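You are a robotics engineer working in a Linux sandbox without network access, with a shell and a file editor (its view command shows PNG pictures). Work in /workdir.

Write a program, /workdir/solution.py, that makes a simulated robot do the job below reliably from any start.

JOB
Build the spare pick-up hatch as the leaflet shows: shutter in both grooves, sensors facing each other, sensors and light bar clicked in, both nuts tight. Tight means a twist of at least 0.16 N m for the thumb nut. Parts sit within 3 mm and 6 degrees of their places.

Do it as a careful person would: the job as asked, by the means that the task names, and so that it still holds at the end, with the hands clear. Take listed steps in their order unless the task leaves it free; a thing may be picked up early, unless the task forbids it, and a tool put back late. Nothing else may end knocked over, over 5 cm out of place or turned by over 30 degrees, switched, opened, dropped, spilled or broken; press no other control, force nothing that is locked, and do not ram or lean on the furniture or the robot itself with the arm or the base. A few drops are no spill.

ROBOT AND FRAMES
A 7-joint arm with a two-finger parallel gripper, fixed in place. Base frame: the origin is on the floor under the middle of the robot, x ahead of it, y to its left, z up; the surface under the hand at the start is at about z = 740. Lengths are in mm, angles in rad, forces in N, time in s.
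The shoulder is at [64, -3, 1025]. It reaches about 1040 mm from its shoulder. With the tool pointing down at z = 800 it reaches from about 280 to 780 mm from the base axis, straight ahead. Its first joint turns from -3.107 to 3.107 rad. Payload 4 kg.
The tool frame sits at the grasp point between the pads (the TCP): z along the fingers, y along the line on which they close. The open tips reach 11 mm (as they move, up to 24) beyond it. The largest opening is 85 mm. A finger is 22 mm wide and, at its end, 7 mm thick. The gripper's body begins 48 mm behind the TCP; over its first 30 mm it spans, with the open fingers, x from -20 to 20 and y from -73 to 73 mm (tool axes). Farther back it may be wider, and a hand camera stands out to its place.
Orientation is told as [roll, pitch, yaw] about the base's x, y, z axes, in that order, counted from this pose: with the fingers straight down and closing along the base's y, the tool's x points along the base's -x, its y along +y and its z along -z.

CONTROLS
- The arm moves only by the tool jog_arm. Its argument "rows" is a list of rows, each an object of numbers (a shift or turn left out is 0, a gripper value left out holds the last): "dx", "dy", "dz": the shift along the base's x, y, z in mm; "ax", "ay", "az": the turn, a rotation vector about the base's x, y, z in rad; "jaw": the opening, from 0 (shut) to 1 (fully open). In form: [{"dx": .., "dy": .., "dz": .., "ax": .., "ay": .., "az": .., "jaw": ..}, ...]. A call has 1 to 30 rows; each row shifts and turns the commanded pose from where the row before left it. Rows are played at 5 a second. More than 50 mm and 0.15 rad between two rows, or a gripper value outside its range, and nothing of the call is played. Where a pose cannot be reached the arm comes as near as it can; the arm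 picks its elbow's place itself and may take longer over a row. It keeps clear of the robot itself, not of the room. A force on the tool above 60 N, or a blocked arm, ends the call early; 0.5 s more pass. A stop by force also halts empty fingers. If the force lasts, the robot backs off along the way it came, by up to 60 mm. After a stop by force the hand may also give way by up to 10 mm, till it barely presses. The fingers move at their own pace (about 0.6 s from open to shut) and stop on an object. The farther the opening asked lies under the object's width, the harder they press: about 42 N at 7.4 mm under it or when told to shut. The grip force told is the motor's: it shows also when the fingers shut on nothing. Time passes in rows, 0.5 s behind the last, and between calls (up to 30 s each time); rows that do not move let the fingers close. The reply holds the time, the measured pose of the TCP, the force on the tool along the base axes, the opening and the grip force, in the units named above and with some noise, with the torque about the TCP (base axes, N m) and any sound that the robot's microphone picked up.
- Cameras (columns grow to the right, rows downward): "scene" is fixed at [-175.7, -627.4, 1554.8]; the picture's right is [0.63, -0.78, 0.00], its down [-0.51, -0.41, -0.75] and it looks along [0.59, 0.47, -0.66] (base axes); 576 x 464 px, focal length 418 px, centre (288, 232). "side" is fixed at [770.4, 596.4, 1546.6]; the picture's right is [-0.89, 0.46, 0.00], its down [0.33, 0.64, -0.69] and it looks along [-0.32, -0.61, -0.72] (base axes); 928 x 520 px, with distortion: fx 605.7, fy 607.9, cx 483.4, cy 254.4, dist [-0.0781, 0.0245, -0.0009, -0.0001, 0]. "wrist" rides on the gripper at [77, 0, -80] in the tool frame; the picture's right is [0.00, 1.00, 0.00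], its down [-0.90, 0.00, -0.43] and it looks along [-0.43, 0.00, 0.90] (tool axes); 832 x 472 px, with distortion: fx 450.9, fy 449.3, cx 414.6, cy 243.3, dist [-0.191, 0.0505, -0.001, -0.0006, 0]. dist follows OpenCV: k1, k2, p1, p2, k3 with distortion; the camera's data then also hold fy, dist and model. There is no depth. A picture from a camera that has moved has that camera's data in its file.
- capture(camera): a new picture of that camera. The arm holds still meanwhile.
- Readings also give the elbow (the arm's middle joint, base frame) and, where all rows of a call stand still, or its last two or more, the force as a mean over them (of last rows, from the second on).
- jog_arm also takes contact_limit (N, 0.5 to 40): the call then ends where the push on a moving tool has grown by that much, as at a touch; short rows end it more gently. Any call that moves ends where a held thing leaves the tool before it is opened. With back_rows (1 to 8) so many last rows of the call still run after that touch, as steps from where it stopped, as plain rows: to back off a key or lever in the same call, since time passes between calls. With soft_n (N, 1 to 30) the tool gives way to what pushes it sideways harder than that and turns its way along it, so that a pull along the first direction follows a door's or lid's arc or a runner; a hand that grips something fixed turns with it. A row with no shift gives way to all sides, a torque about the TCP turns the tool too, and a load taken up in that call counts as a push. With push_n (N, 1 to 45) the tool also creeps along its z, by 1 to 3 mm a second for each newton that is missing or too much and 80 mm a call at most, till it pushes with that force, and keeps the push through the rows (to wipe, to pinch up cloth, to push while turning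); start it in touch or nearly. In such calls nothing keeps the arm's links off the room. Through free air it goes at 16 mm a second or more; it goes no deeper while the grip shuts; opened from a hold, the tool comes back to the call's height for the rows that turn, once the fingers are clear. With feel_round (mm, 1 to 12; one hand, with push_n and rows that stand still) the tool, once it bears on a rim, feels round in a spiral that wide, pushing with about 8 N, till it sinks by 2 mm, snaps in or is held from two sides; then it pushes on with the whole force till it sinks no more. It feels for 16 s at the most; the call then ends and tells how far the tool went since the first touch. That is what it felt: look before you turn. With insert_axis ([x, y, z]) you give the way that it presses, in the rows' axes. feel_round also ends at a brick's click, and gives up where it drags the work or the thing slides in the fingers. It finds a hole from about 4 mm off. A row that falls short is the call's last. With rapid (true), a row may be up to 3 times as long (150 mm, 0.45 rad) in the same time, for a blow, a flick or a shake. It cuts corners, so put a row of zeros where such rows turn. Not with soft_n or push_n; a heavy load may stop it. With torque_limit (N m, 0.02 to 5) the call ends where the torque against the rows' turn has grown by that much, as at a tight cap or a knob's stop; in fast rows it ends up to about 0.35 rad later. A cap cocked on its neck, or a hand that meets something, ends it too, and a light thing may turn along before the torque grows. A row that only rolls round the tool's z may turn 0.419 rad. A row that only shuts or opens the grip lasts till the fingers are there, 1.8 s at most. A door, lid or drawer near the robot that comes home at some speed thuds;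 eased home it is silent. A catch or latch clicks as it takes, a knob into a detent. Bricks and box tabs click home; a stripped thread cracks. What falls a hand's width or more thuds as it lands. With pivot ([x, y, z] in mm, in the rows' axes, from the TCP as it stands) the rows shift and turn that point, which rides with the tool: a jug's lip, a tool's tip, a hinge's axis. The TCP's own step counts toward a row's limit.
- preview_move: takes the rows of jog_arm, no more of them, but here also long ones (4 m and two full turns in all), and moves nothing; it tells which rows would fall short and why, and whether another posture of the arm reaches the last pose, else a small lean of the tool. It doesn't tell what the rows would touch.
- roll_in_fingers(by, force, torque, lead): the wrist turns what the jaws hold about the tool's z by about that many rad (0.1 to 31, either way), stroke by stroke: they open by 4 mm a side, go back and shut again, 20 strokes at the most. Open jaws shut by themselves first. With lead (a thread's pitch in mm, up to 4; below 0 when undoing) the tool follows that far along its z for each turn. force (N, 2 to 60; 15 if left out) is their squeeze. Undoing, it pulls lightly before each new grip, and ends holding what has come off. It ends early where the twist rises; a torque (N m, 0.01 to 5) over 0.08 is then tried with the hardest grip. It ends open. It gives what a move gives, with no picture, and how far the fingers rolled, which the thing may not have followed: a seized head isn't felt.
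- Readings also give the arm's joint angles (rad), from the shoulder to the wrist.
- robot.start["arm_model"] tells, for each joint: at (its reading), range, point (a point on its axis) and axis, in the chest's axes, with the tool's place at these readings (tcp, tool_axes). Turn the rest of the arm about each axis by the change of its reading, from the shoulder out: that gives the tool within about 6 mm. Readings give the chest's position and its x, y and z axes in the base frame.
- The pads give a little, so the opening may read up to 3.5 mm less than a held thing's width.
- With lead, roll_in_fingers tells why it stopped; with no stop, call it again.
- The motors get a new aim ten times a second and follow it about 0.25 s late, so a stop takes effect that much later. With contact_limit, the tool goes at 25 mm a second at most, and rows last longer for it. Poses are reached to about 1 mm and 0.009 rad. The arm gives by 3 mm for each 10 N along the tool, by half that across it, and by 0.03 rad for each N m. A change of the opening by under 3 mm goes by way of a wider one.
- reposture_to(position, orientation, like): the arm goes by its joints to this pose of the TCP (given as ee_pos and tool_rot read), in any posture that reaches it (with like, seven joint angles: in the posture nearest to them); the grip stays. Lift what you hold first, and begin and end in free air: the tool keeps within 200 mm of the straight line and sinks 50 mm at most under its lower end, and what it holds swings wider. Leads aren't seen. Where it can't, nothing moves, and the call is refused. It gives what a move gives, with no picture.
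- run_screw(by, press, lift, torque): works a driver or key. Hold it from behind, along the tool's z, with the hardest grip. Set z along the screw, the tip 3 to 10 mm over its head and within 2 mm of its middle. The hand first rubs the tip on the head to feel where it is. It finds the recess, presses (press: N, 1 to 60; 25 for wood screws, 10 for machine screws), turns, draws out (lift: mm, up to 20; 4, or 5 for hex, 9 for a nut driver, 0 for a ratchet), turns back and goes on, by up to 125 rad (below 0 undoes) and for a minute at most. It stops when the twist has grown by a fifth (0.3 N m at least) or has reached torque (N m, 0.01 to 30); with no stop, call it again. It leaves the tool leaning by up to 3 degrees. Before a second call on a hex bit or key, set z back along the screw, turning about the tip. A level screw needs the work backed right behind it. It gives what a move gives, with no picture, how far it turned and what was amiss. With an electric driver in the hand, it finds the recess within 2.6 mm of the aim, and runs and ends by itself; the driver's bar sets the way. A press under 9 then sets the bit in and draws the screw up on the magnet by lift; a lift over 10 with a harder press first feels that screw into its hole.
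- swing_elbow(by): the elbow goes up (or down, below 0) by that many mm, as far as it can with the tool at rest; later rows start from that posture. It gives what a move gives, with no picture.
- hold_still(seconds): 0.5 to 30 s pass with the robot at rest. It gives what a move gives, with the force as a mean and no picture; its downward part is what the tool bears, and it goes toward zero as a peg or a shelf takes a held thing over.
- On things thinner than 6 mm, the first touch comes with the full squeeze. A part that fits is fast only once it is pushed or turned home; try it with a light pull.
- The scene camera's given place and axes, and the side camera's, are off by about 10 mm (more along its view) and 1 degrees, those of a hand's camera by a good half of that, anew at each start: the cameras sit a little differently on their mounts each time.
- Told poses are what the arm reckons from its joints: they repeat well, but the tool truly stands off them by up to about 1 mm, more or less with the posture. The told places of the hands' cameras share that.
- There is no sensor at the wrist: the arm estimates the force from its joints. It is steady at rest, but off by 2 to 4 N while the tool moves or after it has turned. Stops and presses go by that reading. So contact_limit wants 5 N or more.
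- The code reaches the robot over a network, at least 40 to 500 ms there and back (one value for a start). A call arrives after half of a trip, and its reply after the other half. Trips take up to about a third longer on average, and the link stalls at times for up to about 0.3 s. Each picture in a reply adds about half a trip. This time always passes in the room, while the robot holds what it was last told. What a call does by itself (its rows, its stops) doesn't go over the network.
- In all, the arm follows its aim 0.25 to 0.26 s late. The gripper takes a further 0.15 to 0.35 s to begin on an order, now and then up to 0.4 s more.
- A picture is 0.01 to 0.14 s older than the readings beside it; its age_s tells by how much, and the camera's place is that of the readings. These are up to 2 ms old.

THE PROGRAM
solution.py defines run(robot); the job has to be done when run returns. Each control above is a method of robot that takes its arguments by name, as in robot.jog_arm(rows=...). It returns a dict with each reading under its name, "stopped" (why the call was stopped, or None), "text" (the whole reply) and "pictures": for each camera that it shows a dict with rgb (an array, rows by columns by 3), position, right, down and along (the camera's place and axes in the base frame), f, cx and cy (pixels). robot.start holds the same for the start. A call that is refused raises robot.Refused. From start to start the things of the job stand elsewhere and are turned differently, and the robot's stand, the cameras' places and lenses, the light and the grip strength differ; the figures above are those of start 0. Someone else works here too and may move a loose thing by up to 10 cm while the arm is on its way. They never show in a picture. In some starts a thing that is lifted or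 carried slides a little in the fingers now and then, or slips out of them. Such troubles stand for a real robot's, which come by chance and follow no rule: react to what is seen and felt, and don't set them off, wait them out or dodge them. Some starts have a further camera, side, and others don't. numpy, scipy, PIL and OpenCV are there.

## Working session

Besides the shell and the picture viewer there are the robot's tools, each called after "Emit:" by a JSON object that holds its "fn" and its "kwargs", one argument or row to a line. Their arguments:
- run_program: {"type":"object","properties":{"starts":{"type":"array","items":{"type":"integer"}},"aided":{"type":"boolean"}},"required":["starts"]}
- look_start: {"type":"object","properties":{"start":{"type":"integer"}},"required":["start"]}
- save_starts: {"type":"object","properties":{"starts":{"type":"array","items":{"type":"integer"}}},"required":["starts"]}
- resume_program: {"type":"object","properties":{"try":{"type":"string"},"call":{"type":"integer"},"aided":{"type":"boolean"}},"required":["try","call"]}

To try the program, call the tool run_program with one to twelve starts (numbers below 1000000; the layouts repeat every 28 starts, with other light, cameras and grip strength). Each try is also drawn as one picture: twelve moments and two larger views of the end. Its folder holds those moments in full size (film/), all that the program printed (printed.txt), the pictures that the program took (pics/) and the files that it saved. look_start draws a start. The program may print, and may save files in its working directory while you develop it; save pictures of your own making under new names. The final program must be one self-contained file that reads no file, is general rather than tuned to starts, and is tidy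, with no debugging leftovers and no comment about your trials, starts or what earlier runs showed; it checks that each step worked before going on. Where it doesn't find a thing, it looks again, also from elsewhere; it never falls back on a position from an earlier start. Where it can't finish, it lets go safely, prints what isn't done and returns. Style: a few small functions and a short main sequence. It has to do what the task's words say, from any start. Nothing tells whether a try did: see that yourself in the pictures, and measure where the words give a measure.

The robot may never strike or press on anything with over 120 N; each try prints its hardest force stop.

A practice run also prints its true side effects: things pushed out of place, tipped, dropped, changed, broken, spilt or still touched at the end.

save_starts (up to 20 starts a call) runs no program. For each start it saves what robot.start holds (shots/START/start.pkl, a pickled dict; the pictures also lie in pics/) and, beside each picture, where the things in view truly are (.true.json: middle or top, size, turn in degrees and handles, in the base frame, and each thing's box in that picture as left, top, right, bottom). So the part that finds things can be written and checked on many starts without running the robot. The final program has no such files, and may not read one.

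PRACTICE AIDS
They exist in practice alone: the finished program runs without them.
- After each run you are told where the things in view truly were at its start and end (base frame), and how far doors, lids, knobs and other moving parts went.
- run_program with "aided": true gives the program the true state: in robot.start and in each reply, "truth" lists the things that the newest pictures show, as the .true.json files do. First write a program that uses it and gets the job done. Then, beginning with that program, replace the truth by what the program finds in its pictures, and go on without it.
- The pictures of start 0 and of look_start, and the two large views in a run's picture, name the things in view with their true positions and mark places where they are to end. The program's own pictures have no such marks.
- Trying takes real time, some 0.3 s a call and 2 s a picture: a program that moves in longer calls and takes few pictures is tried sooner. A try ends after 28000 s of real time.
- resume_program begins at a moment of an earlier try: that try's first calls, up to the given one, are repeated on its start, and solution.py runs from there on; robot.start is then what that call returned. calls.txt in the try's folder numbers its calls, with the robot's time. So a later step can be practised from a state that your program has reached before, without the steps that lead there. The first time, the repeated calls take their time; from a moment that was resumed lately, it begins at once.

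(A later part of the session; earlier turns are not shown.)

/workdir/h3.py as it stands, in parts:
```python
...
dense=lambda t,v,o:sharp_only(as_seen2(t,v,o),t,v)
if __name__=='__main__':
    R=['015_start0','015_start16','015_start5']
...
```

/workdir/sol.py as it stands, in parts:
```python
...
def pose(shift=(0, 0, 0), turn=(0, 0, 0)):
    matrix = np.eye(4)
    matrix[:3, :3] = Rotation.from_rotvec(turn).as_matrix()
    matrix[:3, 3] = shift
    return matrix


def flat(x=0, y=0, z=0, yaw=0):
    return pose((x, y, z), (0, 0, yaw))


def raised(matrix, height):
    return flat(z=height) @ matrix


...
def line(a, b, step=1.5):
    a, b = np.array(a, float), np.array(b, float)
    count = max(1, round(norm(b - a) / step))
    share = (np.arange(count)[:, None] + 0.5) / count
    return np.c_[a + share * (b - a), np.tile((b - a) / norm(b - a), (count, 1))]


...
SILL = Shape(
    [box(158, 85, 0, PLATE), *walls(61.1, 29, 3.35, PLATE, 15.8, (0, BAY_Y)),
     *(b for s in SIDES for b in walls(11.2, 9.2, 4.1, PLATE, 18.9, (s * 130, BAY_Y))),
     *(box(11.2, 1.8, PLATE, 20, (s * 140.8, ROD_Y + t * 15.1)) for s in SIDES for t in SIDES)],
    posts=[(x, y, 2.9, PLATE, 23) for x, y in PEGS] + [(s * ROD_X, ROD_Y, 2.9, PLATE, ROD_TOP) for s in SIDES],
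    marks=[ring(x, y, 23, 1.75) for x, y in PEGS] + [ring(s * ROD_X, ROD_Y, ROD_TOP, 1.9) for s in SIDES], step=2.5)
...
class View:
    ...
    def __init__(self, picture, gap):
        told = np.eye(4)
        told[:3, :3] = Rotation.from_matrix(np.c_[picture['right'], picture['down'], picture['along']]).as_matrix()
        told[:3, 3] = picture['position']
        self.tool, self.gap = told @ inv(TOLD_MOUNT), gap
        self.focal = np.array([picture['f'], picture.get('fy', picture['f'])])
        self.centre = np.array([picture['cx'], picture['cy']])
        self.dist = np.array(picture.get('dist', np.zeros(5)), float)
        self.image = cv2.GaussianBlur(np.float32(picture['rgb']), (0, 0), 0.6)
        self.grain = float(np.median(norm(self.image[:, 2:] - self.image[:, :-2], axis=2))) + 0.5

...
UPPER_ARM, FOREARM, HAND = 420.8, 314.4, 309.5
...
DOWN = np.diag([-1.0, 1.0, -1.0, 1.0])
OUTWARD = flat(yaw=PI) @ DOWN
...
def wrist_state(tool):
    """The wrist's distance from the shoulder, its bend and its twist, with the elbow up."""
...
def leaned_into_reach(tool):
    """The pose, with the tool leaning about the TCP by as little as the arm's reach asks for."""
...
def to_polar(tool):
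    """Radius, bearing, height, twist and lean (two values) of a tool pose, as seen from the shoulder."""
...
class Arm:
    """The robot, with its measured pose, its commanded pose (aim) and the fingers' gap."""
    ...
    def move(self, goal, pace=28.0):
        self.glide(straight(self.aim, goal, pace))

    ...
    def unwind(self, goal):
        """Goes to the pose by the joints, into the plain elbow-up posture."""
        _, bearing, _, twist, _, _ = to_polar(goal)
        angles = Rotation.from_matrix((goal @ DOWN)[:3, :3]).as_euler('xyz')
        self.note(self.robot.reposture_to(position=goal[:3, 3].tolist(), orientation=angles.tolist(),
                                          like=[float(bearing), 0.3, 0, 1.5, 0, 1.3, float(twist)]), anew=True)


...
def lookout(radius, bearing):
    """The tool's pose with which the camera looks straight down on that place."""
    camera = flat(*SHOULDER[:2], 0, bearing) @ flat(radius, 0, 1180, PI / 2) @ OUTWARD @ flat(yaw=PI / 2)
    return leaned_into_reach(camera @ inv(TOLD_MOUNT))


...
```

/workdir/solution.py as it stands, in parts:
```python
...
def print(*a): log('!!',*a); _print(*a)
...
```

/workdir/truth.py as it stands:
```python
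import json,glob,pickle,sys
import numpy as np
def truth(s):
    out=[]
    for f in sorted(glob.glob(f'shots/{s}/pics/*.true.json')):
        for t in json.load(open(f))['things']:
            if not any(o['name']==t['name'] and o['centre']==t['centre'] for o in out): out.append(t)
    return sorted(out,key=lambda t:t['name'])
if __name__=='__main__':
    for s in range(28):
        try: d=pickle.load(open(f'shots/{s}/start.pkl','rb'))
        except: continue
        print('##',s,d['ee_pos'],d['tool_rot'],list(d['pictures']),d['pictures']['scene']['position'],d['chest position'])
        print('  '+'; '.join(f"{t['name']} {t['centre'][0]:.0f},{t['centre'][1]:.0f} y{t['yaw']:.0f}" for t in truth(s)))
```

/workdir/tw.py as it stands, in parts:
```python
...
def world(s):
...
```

View /workdir/v/a.png

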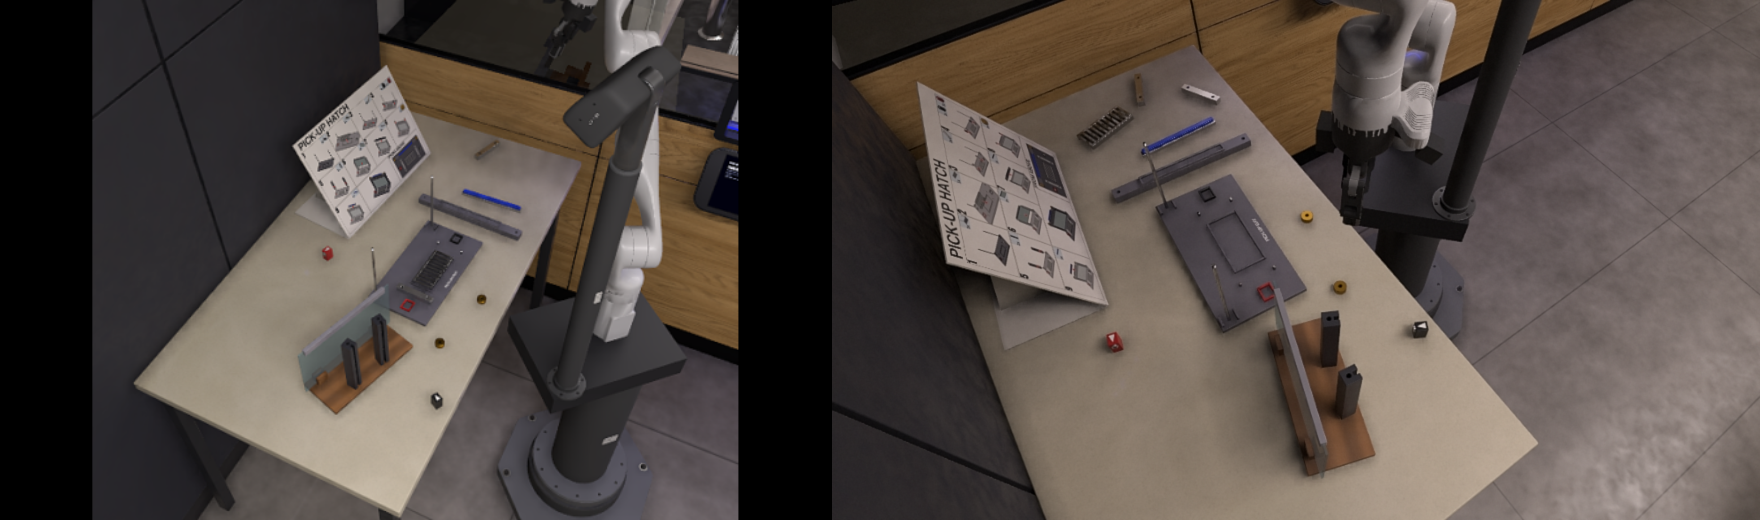

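```bash
cd /workdir && cat > t15.py <<'E'
import cv2,numpy as np,json,sys,glob
def cam(f):
    d=json.load(open(f)); R=np.c_[d['right'],d['down'],d['along']]; K=np.array([[d['f'],0,d['cx']],[0,d.get('fy',d['f']),d['cy']],[0,0,1]]); return np.array(d['position']),R,K,np.array(d.get('dist',[0]*5),float)
def ortho(f,z,lo=(-400,-1100),hi=(1400,1100),cell=5):
    p,R,K,D=cam(f); im=cv2.imread(f.replace('.json','.png'))
    X,Y=np.meshgrid(np.arange(hi[0],lo[0],-cell),np.arange(hi[1],lo[1],-cell),indexing='ij')
    P=(np.dstack([X,Y,0*X+z]).reshape(-1,3)-p)@R
    ok=(P[:,2]>1)&(np.abs(P[:,:2]/P[:,2:]).max(1)<1.2)
    px=cv2.projectPoints(P,np.zeros(3),np.zeros(3),K,D)[0].reshape(*X.shape,2).astype(np.float32); px[~ok.reshape(X.shape)]=-9
    o=cv2.remap(im,px,None,cv2.INTER_LINEAR)
    c=lambda x,y:(int((hi[1]-y)/cell),int((hi[0]-x)/cell))
    cv2.circle(o,c(60,0),3,(0,0,255),-1); cv2.circle(o,c(60,0),int(600/cell),(0,255,255),1)
    return o,c
if __name__=='__main__':
    out=[]
    for s in map(int,sys.argv[1:]):
        o,c=ortho(f'shots/{s}/pics/000_scene.json',740)
        d=json.load(open(f'shots/{s}/pics/000_scene.json')); e=np.array(d['position']); a=np.array(d['along']); p=e+a*(740-e[2])/a[2]
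        b=min(np.arctan2(p[1],p[0]-60),np.radians(38))
        for k in(-64,64): t=b+np.radians(k); cv2.line(o,c(60,0),c(60+600*np.cos(t),600*np.sin(t)),(0,255,0),1)
        cv2.putText(o,str(s),(5,25),0,0.8,(255,255,255),2); out.append(o)
    while len(out)%4: out.append(0*out[0])
    cv2.imwrite('v/a.png',np.vstack([np.hstack(out[i:i+4]) for i in range(0,len(out),4)]))
E
python t15.py 0 1 2 3 9 10 12 13 16 18 21 24
```

```text
(no output)
```

View /workdir/v/a.png

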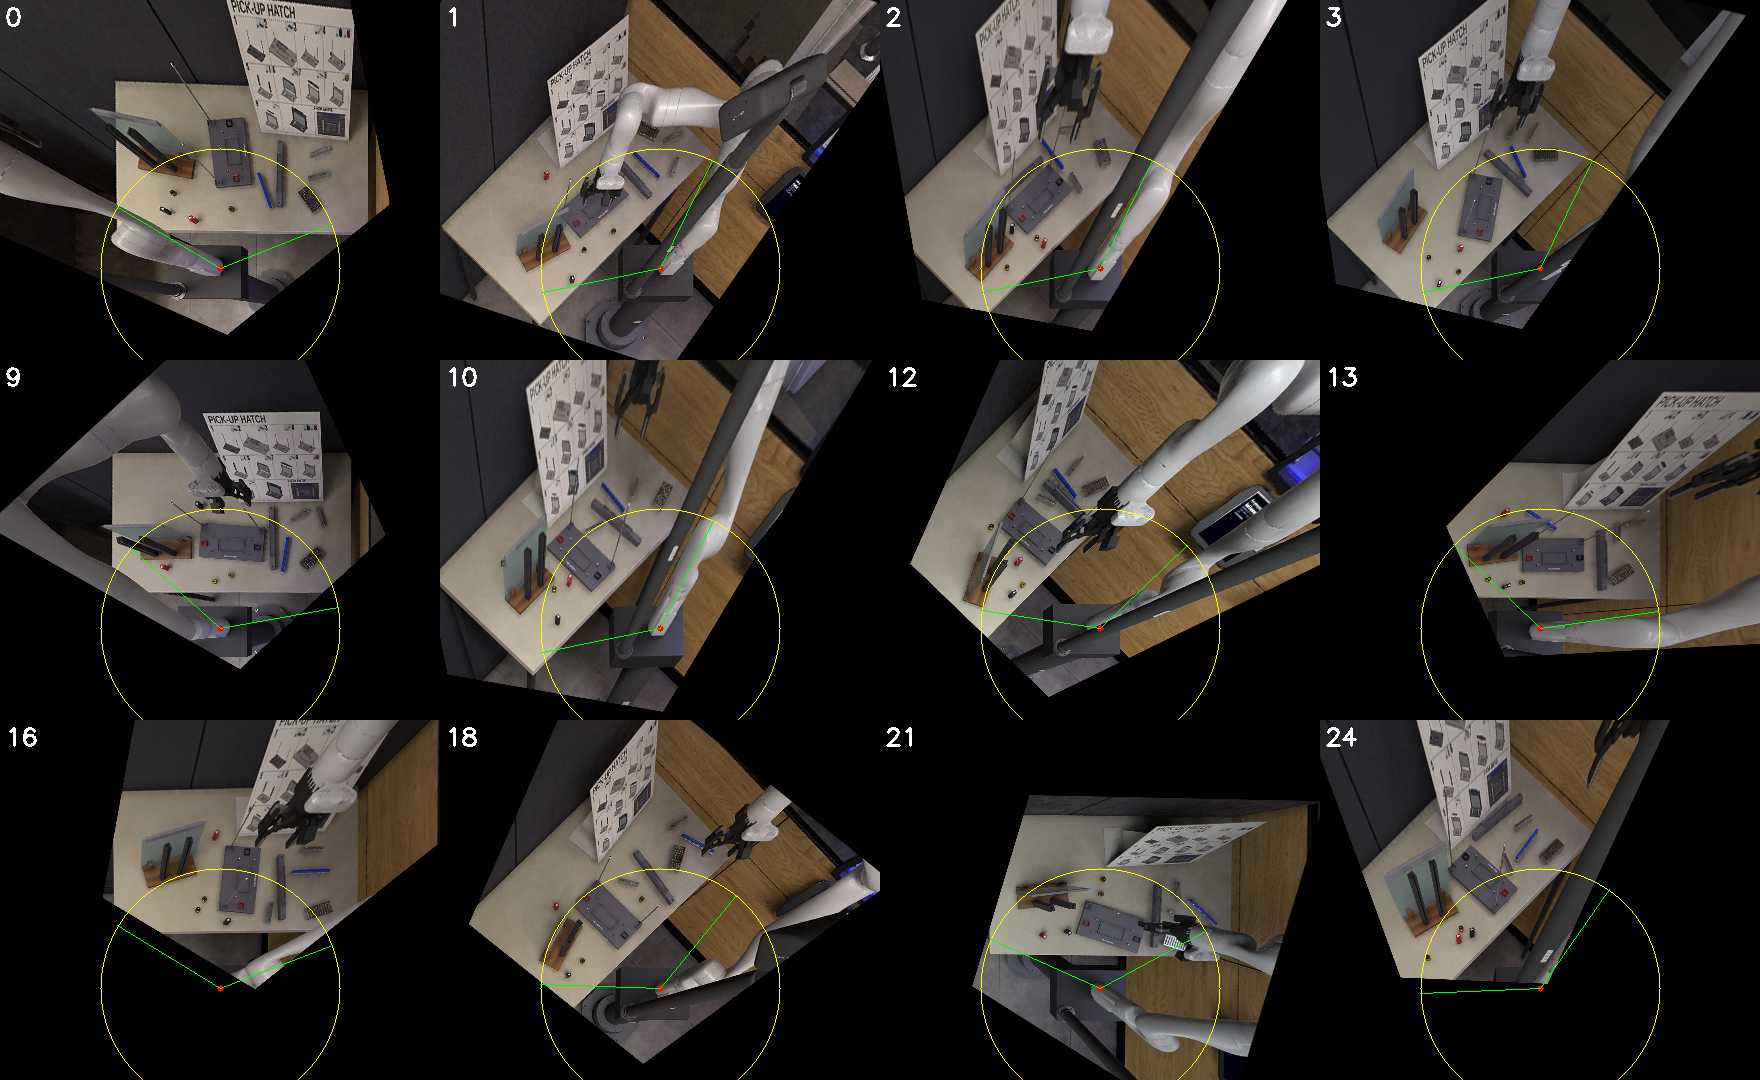

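```bash
cd /workdir && cat > x5.py <<'E'

def run(robot):
    arm=Arm(robot)
    arm.move(leaned_into_reach(raised(arm.aim, max(0, 1150 - arm.aim[2, 3]))))
    def aim(p,bear,pitch):
        return flat(*p,np.radians(bear))@pose(turn=(0,-np.radians(pitch),0))@OUTWARD
    for p,b,pt in(((330,430,1300),0,100),((350,380,1350),-20,105),((400,250,1400),-30,110),((420,100,1450),-45,115)):
        g=aim(p,b,pt)
        try:
            angles = Rotation.from_matrix((g @ DOWN)[:3, :3]).as_euler('xyz')
            r=robot.reposture_to(position=g[:3,3].tolist(),orientation=angles.tolist()); print(r['ee_pos'],r['stopped'],r['elbow'])
            robot.capture(camera='wrist')
        except Exception as e: print(e)
E
cat sol.py x5.py > solution.py
```

```text
(no output)
```

Emit:
{"fn": "run_program", "kwargs": {
  "starts": [1],
  "aided": true
}}

```text
start 1: the program ran to its end; ended at 2 s after 5 calls; force stops 0; side effects: none; picture: runs/017_start1/film.png
truly, at the start (base frame, mm): hatch sill middle [366.0, 363.0, 839.0], turned -49.0 degrees; door guide middle [94.0, 633.0, 832.0], turned -142.0 degrees; cup rail middle [545.0, -37.0, 747.0], turned -106.0 degrees; door guide middle [135.0, 554.0, 832.0], turned -162.0 degrees; cup rail middle [693.0, -27.0, 747.0], turned -155.0 degrees; bay grid middle [726.0, 103.0, 746.0], turned -116.0 degrees; shutter pane middle [171.0, 623.0, 828.0], turned -62.0 degrees; head bar middle [512.0, 187.0, 751.0], turned 42.0 degrees; beam sender middle [501.0, 596.0, 756.0], turned 121.0 degrees; beam receiver middle [-11.0, 471.0, 756.0], turned -163.0 degrees; thumb nut middle [139.0, 408.0, 746.0], turned 19.0 degrees; thumb nut middle [230.0, 263.0, 746.0], turned -180.0 degrees; light bar middle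 [551.0, 103.0, 748.0], turned 46.0 degrees; parts board middle [142.0, 608.0, 761.0], turned -62.0 degrees
truly, at the end (base frame, mm): hatch sill middle [366.0, 363.0, 839.0], turned -49.0 degrees; door guide middle [94.0, 633.0, 832.0], turned -142.0 degrees; cup rail middle [545.0, -37.0, 747.0], turned -106.0 degrees; door guide middle [135.0, 554.0, 832.0], turned -162.0 degrees; cup rail middle [693.0, -27.0, 747.0], turned -155.0 degrees; bay grid middle [726.0, 103.0, 746.0], turned -116.0 degrees; shutter pane middle [171.0, 623.0, 828.0], turned -62.0 degrees; head bar middle [512.0, 187.0, 751.0], turned 42.0 degrees; beam sender middle [501.0, 596.0, 756.0], turned 121.0 degrees; beam receiver middle [-11.0, 471.0, 756.0], turned -163.0 degrees; thumb nut middle [139.0, 408.0, 746.0], turned 19.0 degrees; thumb nut middle [230.0, 263.0, 746.0], turned -180.0 degrees; light bar middle [551.0, 103.0, 748.0], turned 46.0 degrees; parts board middle [142.0, 608.0, 761.0], turned -62.0 degrees
it found no way there; nothing moved
it found no way there; nothing moved
it found no way there; nothing moved
it found no way there; nothing moved
```

```bash
cd /workdir && cat > x5.py <<'E'

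def run(robot):
    arm=Arm(robot)
    arm.move(leaned_into_reach(raised(arm.aim, max(0, 1150 - arm.aim[2, 3]))))
    arm.unwind(lookout(540,np.radians(40)))
    def aim(r,b,z,pitch,yaw):
        return flat(60,0,0,np.radians(b))@flat(r,0,z,np.radians(yaw))@pose(turn=(0,-np.radians(pitch),0))@OUTWARD
    for a in((560,40,1300,70,0),(580,40,1450,105,-20),(560,25,1480,110,-30),(540,10,1500,115,-30),(480,-5,1500,115,-25)):
        g=aim(*a)
        try:
            arm.move(g); print(arm.reply['ee_pos'],arm.reply['elbow'])
        except Exception as e: print(e)
        robot.capture(camera='wrist')
E
cat sol.py x5.py > solution.py
```

```text
(no output)
```

Emit:
{"fn": "run_program", "kwargs": {
  "starts": [1],
  "aided": true
}}

```text
start 1: the program ran to its end; ended at 24 s after 12 calls; force stops 0; side effects: none; picture: runs/018_start1/film.png
truly, at the start (base frame, mm): hatch sill middle [366.0, 363.0, 839.0], turned -49.0 degrees; door guide middle [94.0, 633.0, 832.0], turned -142.0 degrees; cup rail middle [545.0, -37.0, 747.0], turned -106.0 degrees; door guide middle [135.0, 554.0, 832.0], turned -162.0 degrees; cup rail middle [693.0, -27.0, 747.0], turned -155.0 degrees; bay grid middle [726.0, 103.0, 746.0], turned -116.0 degrees; shutter pane middle [171.0, 623.0, 828.0], turned -62.0 degrees; head bar middle [512.0, 187.0, 751.0], turned 42.0 degrees; beam sender middle [501.0, 596.0, 756.0], turned 121.0 degrees; beam receiver middle [-11.0, 471.0, 756.0], turned -163.0 degrees; thumb nut middle [139.0, 408.0, 746.0], turned 19.0 degrees; thumb nut middle [230.0, 263.0, 746.0], turned -180.0 degrees; light bar middle [551.0, 103.0, 748.0], turned 46.0 degrees; parts board middle [142.0, 608.0, 761.0], turned -62.0 degrees
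truly, at the end (base frame, mm): hatch sill middle [366.0, 363.0, 839.0], turned -49.0 degrees; door guide middle [94.0, 633.0, 832.0], turned -142.0 degrees; cup rail middle [545.0, -37.0, 747.0], turned -106.0 degrees; door guide middle [135.0, 554.0, 832.0], turned -162.0 degrees; cup rail middle [693.0, -27.0, 747.0], turned -155.0 degrees; bay grid middle [726.0, 103.0, 746.0], turned -116.0 degrees; shutter pane middle [171.0, 623.0, 828.0], turned -62.0 degrees; head bar middle [512.0, 187.0, 751.0], turned 42.0 degrees; beam sender middle [501.0, 596.0, 756.0], turned 121.0 degrees; beam receiver middle [-11.0, 471.0, 756.0], turned -163.0 degrees; thumb nut middle [139.0, 408.0, 746.0], turned 19.0 degrees; thumb nut middle [230.0, 263.0, 746.0], turned -180.0 degrees; light bar middle [551.0, 103.0, 748.0], turned 46.0 degrees
[488.6, 359.8, 1300.7] [10.0, -7.1, 1443.1]
[504.4, 372.1, 1450.0] [67.0, 7.0, 1445.9]
[567.3, 236.3, 1480.1] [73.8, 31.2, 1444.1]
[591.6, 93.5, 1500.0] [75.1, 18.0, 1445.2]
[538.2, -41.8, 1499.7] [40.9, -72.1, 1439.1]
```

```bash
cd /workdir && python - <<'E'
import cv2,glob,numpy as np
fs=sorted(glob.glob('runs/018_start1/pics/*wrist.png'))[2:]
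I=[cv2.imread(f) for f in fs]; print(fs)
cv2.imwrite('v/a.png',np.uint8(255*(np.vstack([np.hstack(I[:2]),np.hstack(I[2:4])])/255)**0.7))
E
```

```text
['runs/018_start1/pics/009_wrist.png', 'runs/018_start1/pics/011_wrist.png', 'runs/018_start1/pics/013_wrist.png', 'runs/018_start1/pics/016_wrist.png']
```

View /workdir/v/a.png

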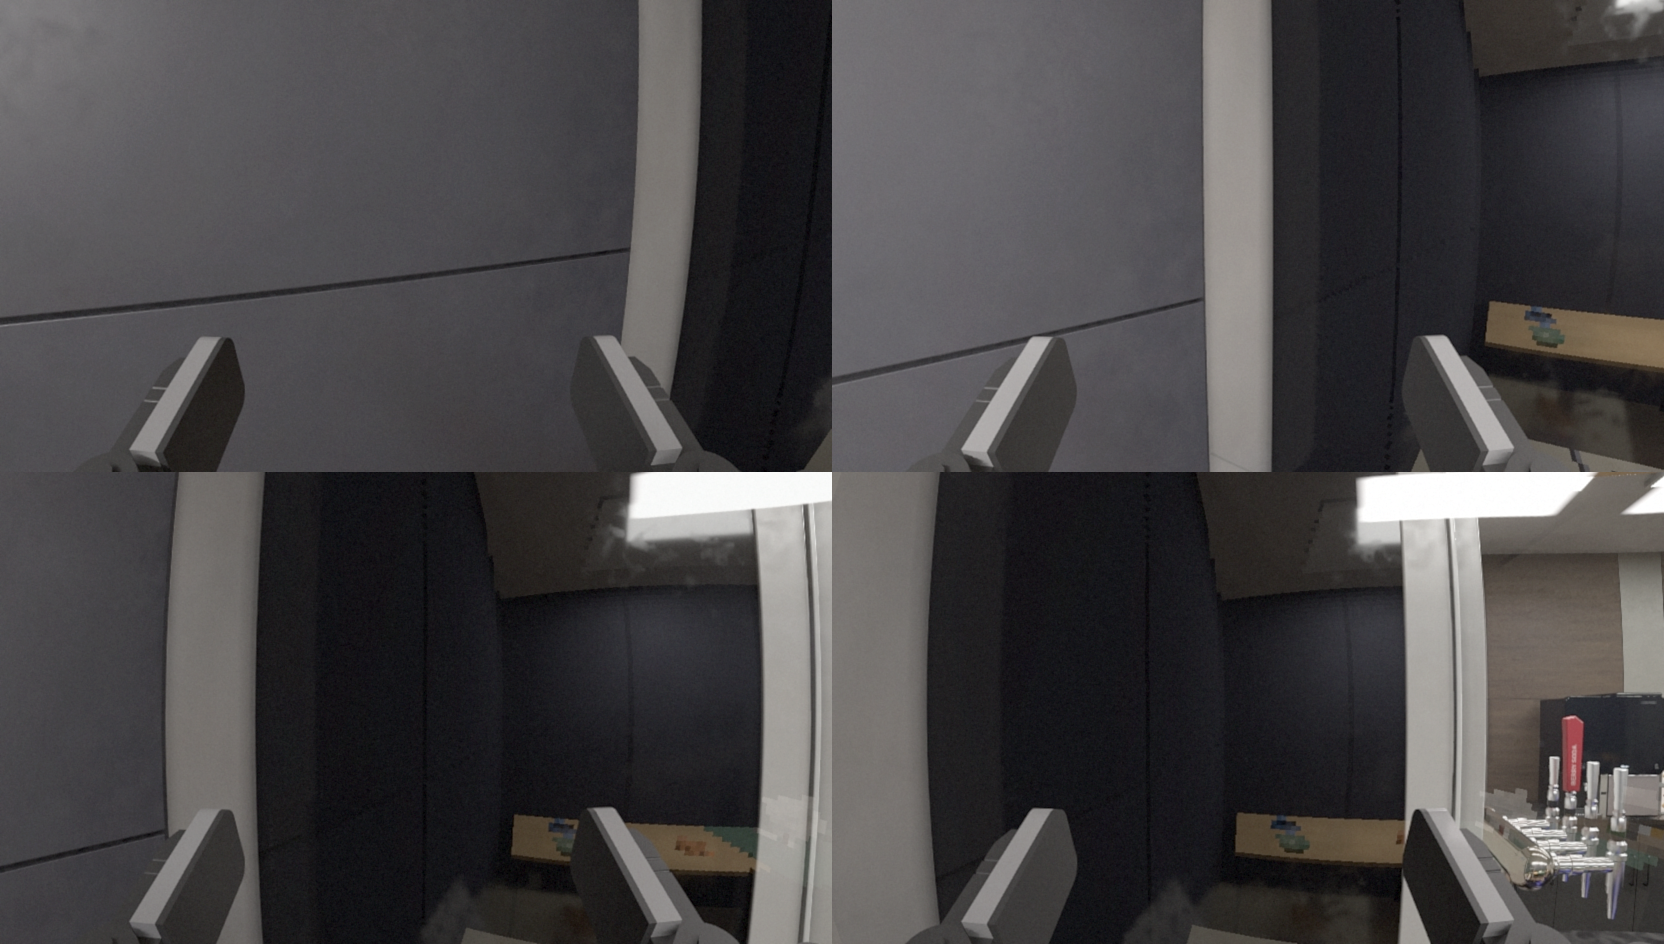

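```bash
cd /workdir && cat > solution.py <<'E'
def run(robot):
    print(robot.start['text'][:1500])
E
```

```text
(no output)
```

Emit:
{"fn": "resume_program", "kwargs": {
  "try": "016_start1",
  "call": 76
}}

```text
start 1: the program ran to its end; ended at 199 s after 0 calls; force stops 0; side effects: none; picture: runs/019_start1/film.png
truly, at the start (base frame, mm): hatch sill middle [366.0, 363.0, 839.0], turned -49.0 degrees; door guide middle [94.0, 633.0, 832.0], turned -142.0 degrees; cup rail middle [545.0, -37.0, 747.0], turned -106.0 degrees; door guide middle [135.0, 554.0, 832.0], turned -162.0 degrees; cup rail middle [693.0, -27.0, 747.0], turned -155.0 degrees; bay grid middle [726.0, 103.0, 746.0], turned -116.0 degrees; shutter pane middle [171.0, 623.0, 828.0], turned -62.0 degrees; head bar middle [512.0, 187.0, 751.0], turned 42.0 degrees; beam sender middle [501.0, 596.0, 756.0], turned 121.0 degrees; beam receiver middle [-11.0, 471.0, 756.0], turned -163.0 degrees; thumb nut middle [139.0, 408.0, 746.0], turned 19.0 degrees; thumb nut middle [230.0, 263.0, 746.0], turned -180.0 degrees; light bar middle [551.0, 103.0, 748.0], turned 46.0 degrees; parts board middle [142.0, 608.0, 761.0], turned -62.0 degrees
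truly, at the end (base frame, mm): hatch sill middle [366.0, 363.0, 839.0], turned -49.0 degrees; door guide middle [94.0, 633.0, 832.0], turned -142.0 degrees; cup rail middle [292.0, 421.0, 760.0], turned 131.0 degrees; door guide middle [135.0, 554.0, 832.0], turned -162.0 degrees; cup rail middle [762.0, 30.0, 747.0], turned -155.0 degrees; bay grid middle [352.0, 350.0, 759.0], turned -49.0 degrees; shutter pane middle [171.0, 623.0, 828.0], turned -62.0 degrees; head bar middle [512.0, 187.0, 751.0], turned 42.0 degrees; beam sender middle [501.0, 596.0, 756.0], turned 121.0 degrees; beam receiver middle [-11.0, 471.0, 756.0], turned -163.0 degrees; thumb nut middle [139.0, 408.0, 746.0], turned 19.0 degrees; thumb nut middle [230.0, 263.0, 746.0], turned -180.0 degrees; light bar middle [551.0, 103.0, 748.0], turned 46.0 degrees
time: 198.8
ee_pos: [672.3, -108.2, 1077.0]
tool_rot: [-0.192, 0.192, -2.629]
wrist_force: [0.3, -1.6, 0.4]
ft_torque: [0.31, -0.13, -0.06]
finger_gap: 10.9
grip_force: 0.1
joint angles: [-0.332, 0.843, -0.087, 0.506, -0.211, 1.792, 0.759]
elbow: [355.0, -107.1, 1304.8]
joints allow a turn about the tool's z of: [4.014, -2.443]
the forearm leant on something, up to 59 N
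chest position: [-0.1, -0.1, 1024.9]
chest axes: [[1.0, 0.0, 0.0], [0.0, 1.0, 0.0], [0.0, 0.0, 1.0]]
hardest press of base, trunk or arm so far: 59 N
stops so far: 1
stopped in row 3: the arm was blocked (forearm on something outside); the commanded pose is now the measured one
```

```bash
cd /workdir && python - <<'E'
from sol import *
np.set_printoptions(precision=2,suppress=True)
T=pose([672.3,-108.2,1077],Rotation.from_euler('xyz',[-0.192,0.192,-2.629]).as_rotvec())@DOWN
print(T[:3,2],T[:3,3]-HAND*T[:3,2],wrist_state(T),to_polar(T))
for r in(540,630): L=lookout(r,-0.244); print(L[:3,3],L[:3,2],L[:3,3]-HAND*L[:3,2],wrist_state(L),to_polar(L))
import json,cv2
from t15 import cam
p,R,K,D=cam('runs/016_start1/pics/006_wrist.json'); print(p)
im=cv2.imread('runs/016_start1/pics/006_wrist.png'); cv2.imwrite('v/a.png',im)
E
```

```text
[ 0.07  0.26 -0.96] [ 650.74 -188.1  1375.23] (np.float64(712.0529158922957), np.float64(1.7968112696885907), np.float64(0.7773076619001014)) [ 621.79   -0.17 1077.      0.71    0.27   -0.02]
[ 575.52 -164.53 1074.66] [ 0.1   0.42 -0.9 ] [ 543.37 -293.68 1354.09] (np.float64(654.3634575404758), np.float64(1.6746080853137002), np.float64(1.856097278195549)) [ 541.14   -0.31 1074.66    1.64    0.44    0.03]
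[ 662.86 -186.28 1074.66] [ 0.12  0.41 -0.9 ] [ 625.92 -314.14 1354.09] (np.float64(726.1175456596122), np.float64(1.9270211219504505), np.float64(1.6806292319419285)) [ 630.98   -0.3  1074.66    1.62    0.44    0.01]
[ 544.2 -237.4 1180.5]
```

View /workdir/v/a.png

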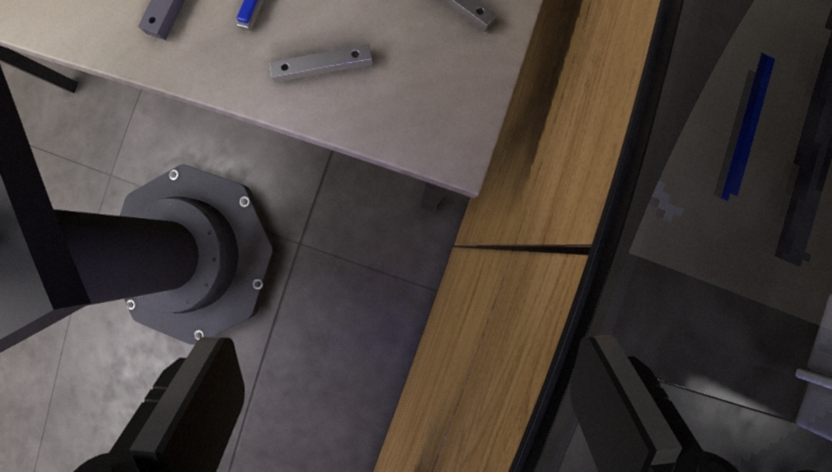

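```bash
cd /workdir && cat > t16.py <<'E'
from t15 import *
from tw import world, truth, SILL, to_polar, pose, DOWN, Rotation
import pickle
out=[]
for s in range(28):
    W=world(s); yaw=0 if [t for t in W if t.shape is SILL][0].pose[1,3]<120 else np.pi/4
    best=None
    for f in glob.glob(f'shots/{s}/pics/000_s*e.json'):
        if 'true' in f: continue
        p,R,K,D=cam(f); im=cv2.imread(f.replace('.json','.png'))
        U,V=np.meshgrid(np.arange(1000,100,-6.),np.arange(-200,-800,-3.),indexing='ij')
        X=60+U*np.cos(yaw)-V*np.sin(yaw); Y=U*np.sin(yaw)+V*np.cos(yaw)
        P=(np.dstack([X,Y,0*X+740]).reshape(-1,3)-p)@R
        px=cv2.projectPoints(P,np.zeros(3),np.zeros(3),K,D)[0].reshape(*X.shape,2).astype(np.float32)
        o=cv2.remap(im,px,None,cv2.INTER_LINEAR)
        if 'scene' in f or best is None: best=o
    o=np.ascontiguousarray(best)
    for v in(550,600,650): cv2.line(o,(int((v-200)/3),0),(int((v-200)/3),12),(0,0,255),1); cv2.line(o,(int((v-200)/3),138),(int((v-200)/3),150),(0,0,255),1)
    cv2.putText(o,str(s),(2,18),0,0.6,(0,255,0),2); out.append(o)
    st=pickle.load(open(f'shots/{s}/start.pkl','rb')); e=np.array(st['ee_pos']); print(s,round(np.hypot(e[0]-60,e[1])),round(np.degrees(np.arctan2(e[1],e[0]-60)-yaw)),round(e[2]),end='; ')
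cv2.imwrite('v/a.png',np.vstack([np.hstack(out[i:i+7]) for i in range(0,28,7)]))
E
python t16.py
```

```text
0 472 51 1020; 1 439 36 1059; 2 362 36 1101; 3 495 -7 1002; 4 361 36 1096; 5 412 -5 1097; 6 481 45 1006; 7 401 -31 1110; 8 400 -44 1087; 9 489 -26 1025; 10 492 -12 1018; 11 453 28 1039; 12 444 34 1068; 13 488 -24 1009; 14 411 -7 1024; 15 399 25 1072; 16 376 3 1078; 17 405 -19 1048; 18 400 -39 1106; 19 420 7 1040; 20 400 8 1110; 21 400 2 1019; 22 422 9 1084; 23 407 -13 1091; 24 423 -52 1027; 25 491 -13 1007; 26 400 -31 1075; 27 427 16 1040; 
```

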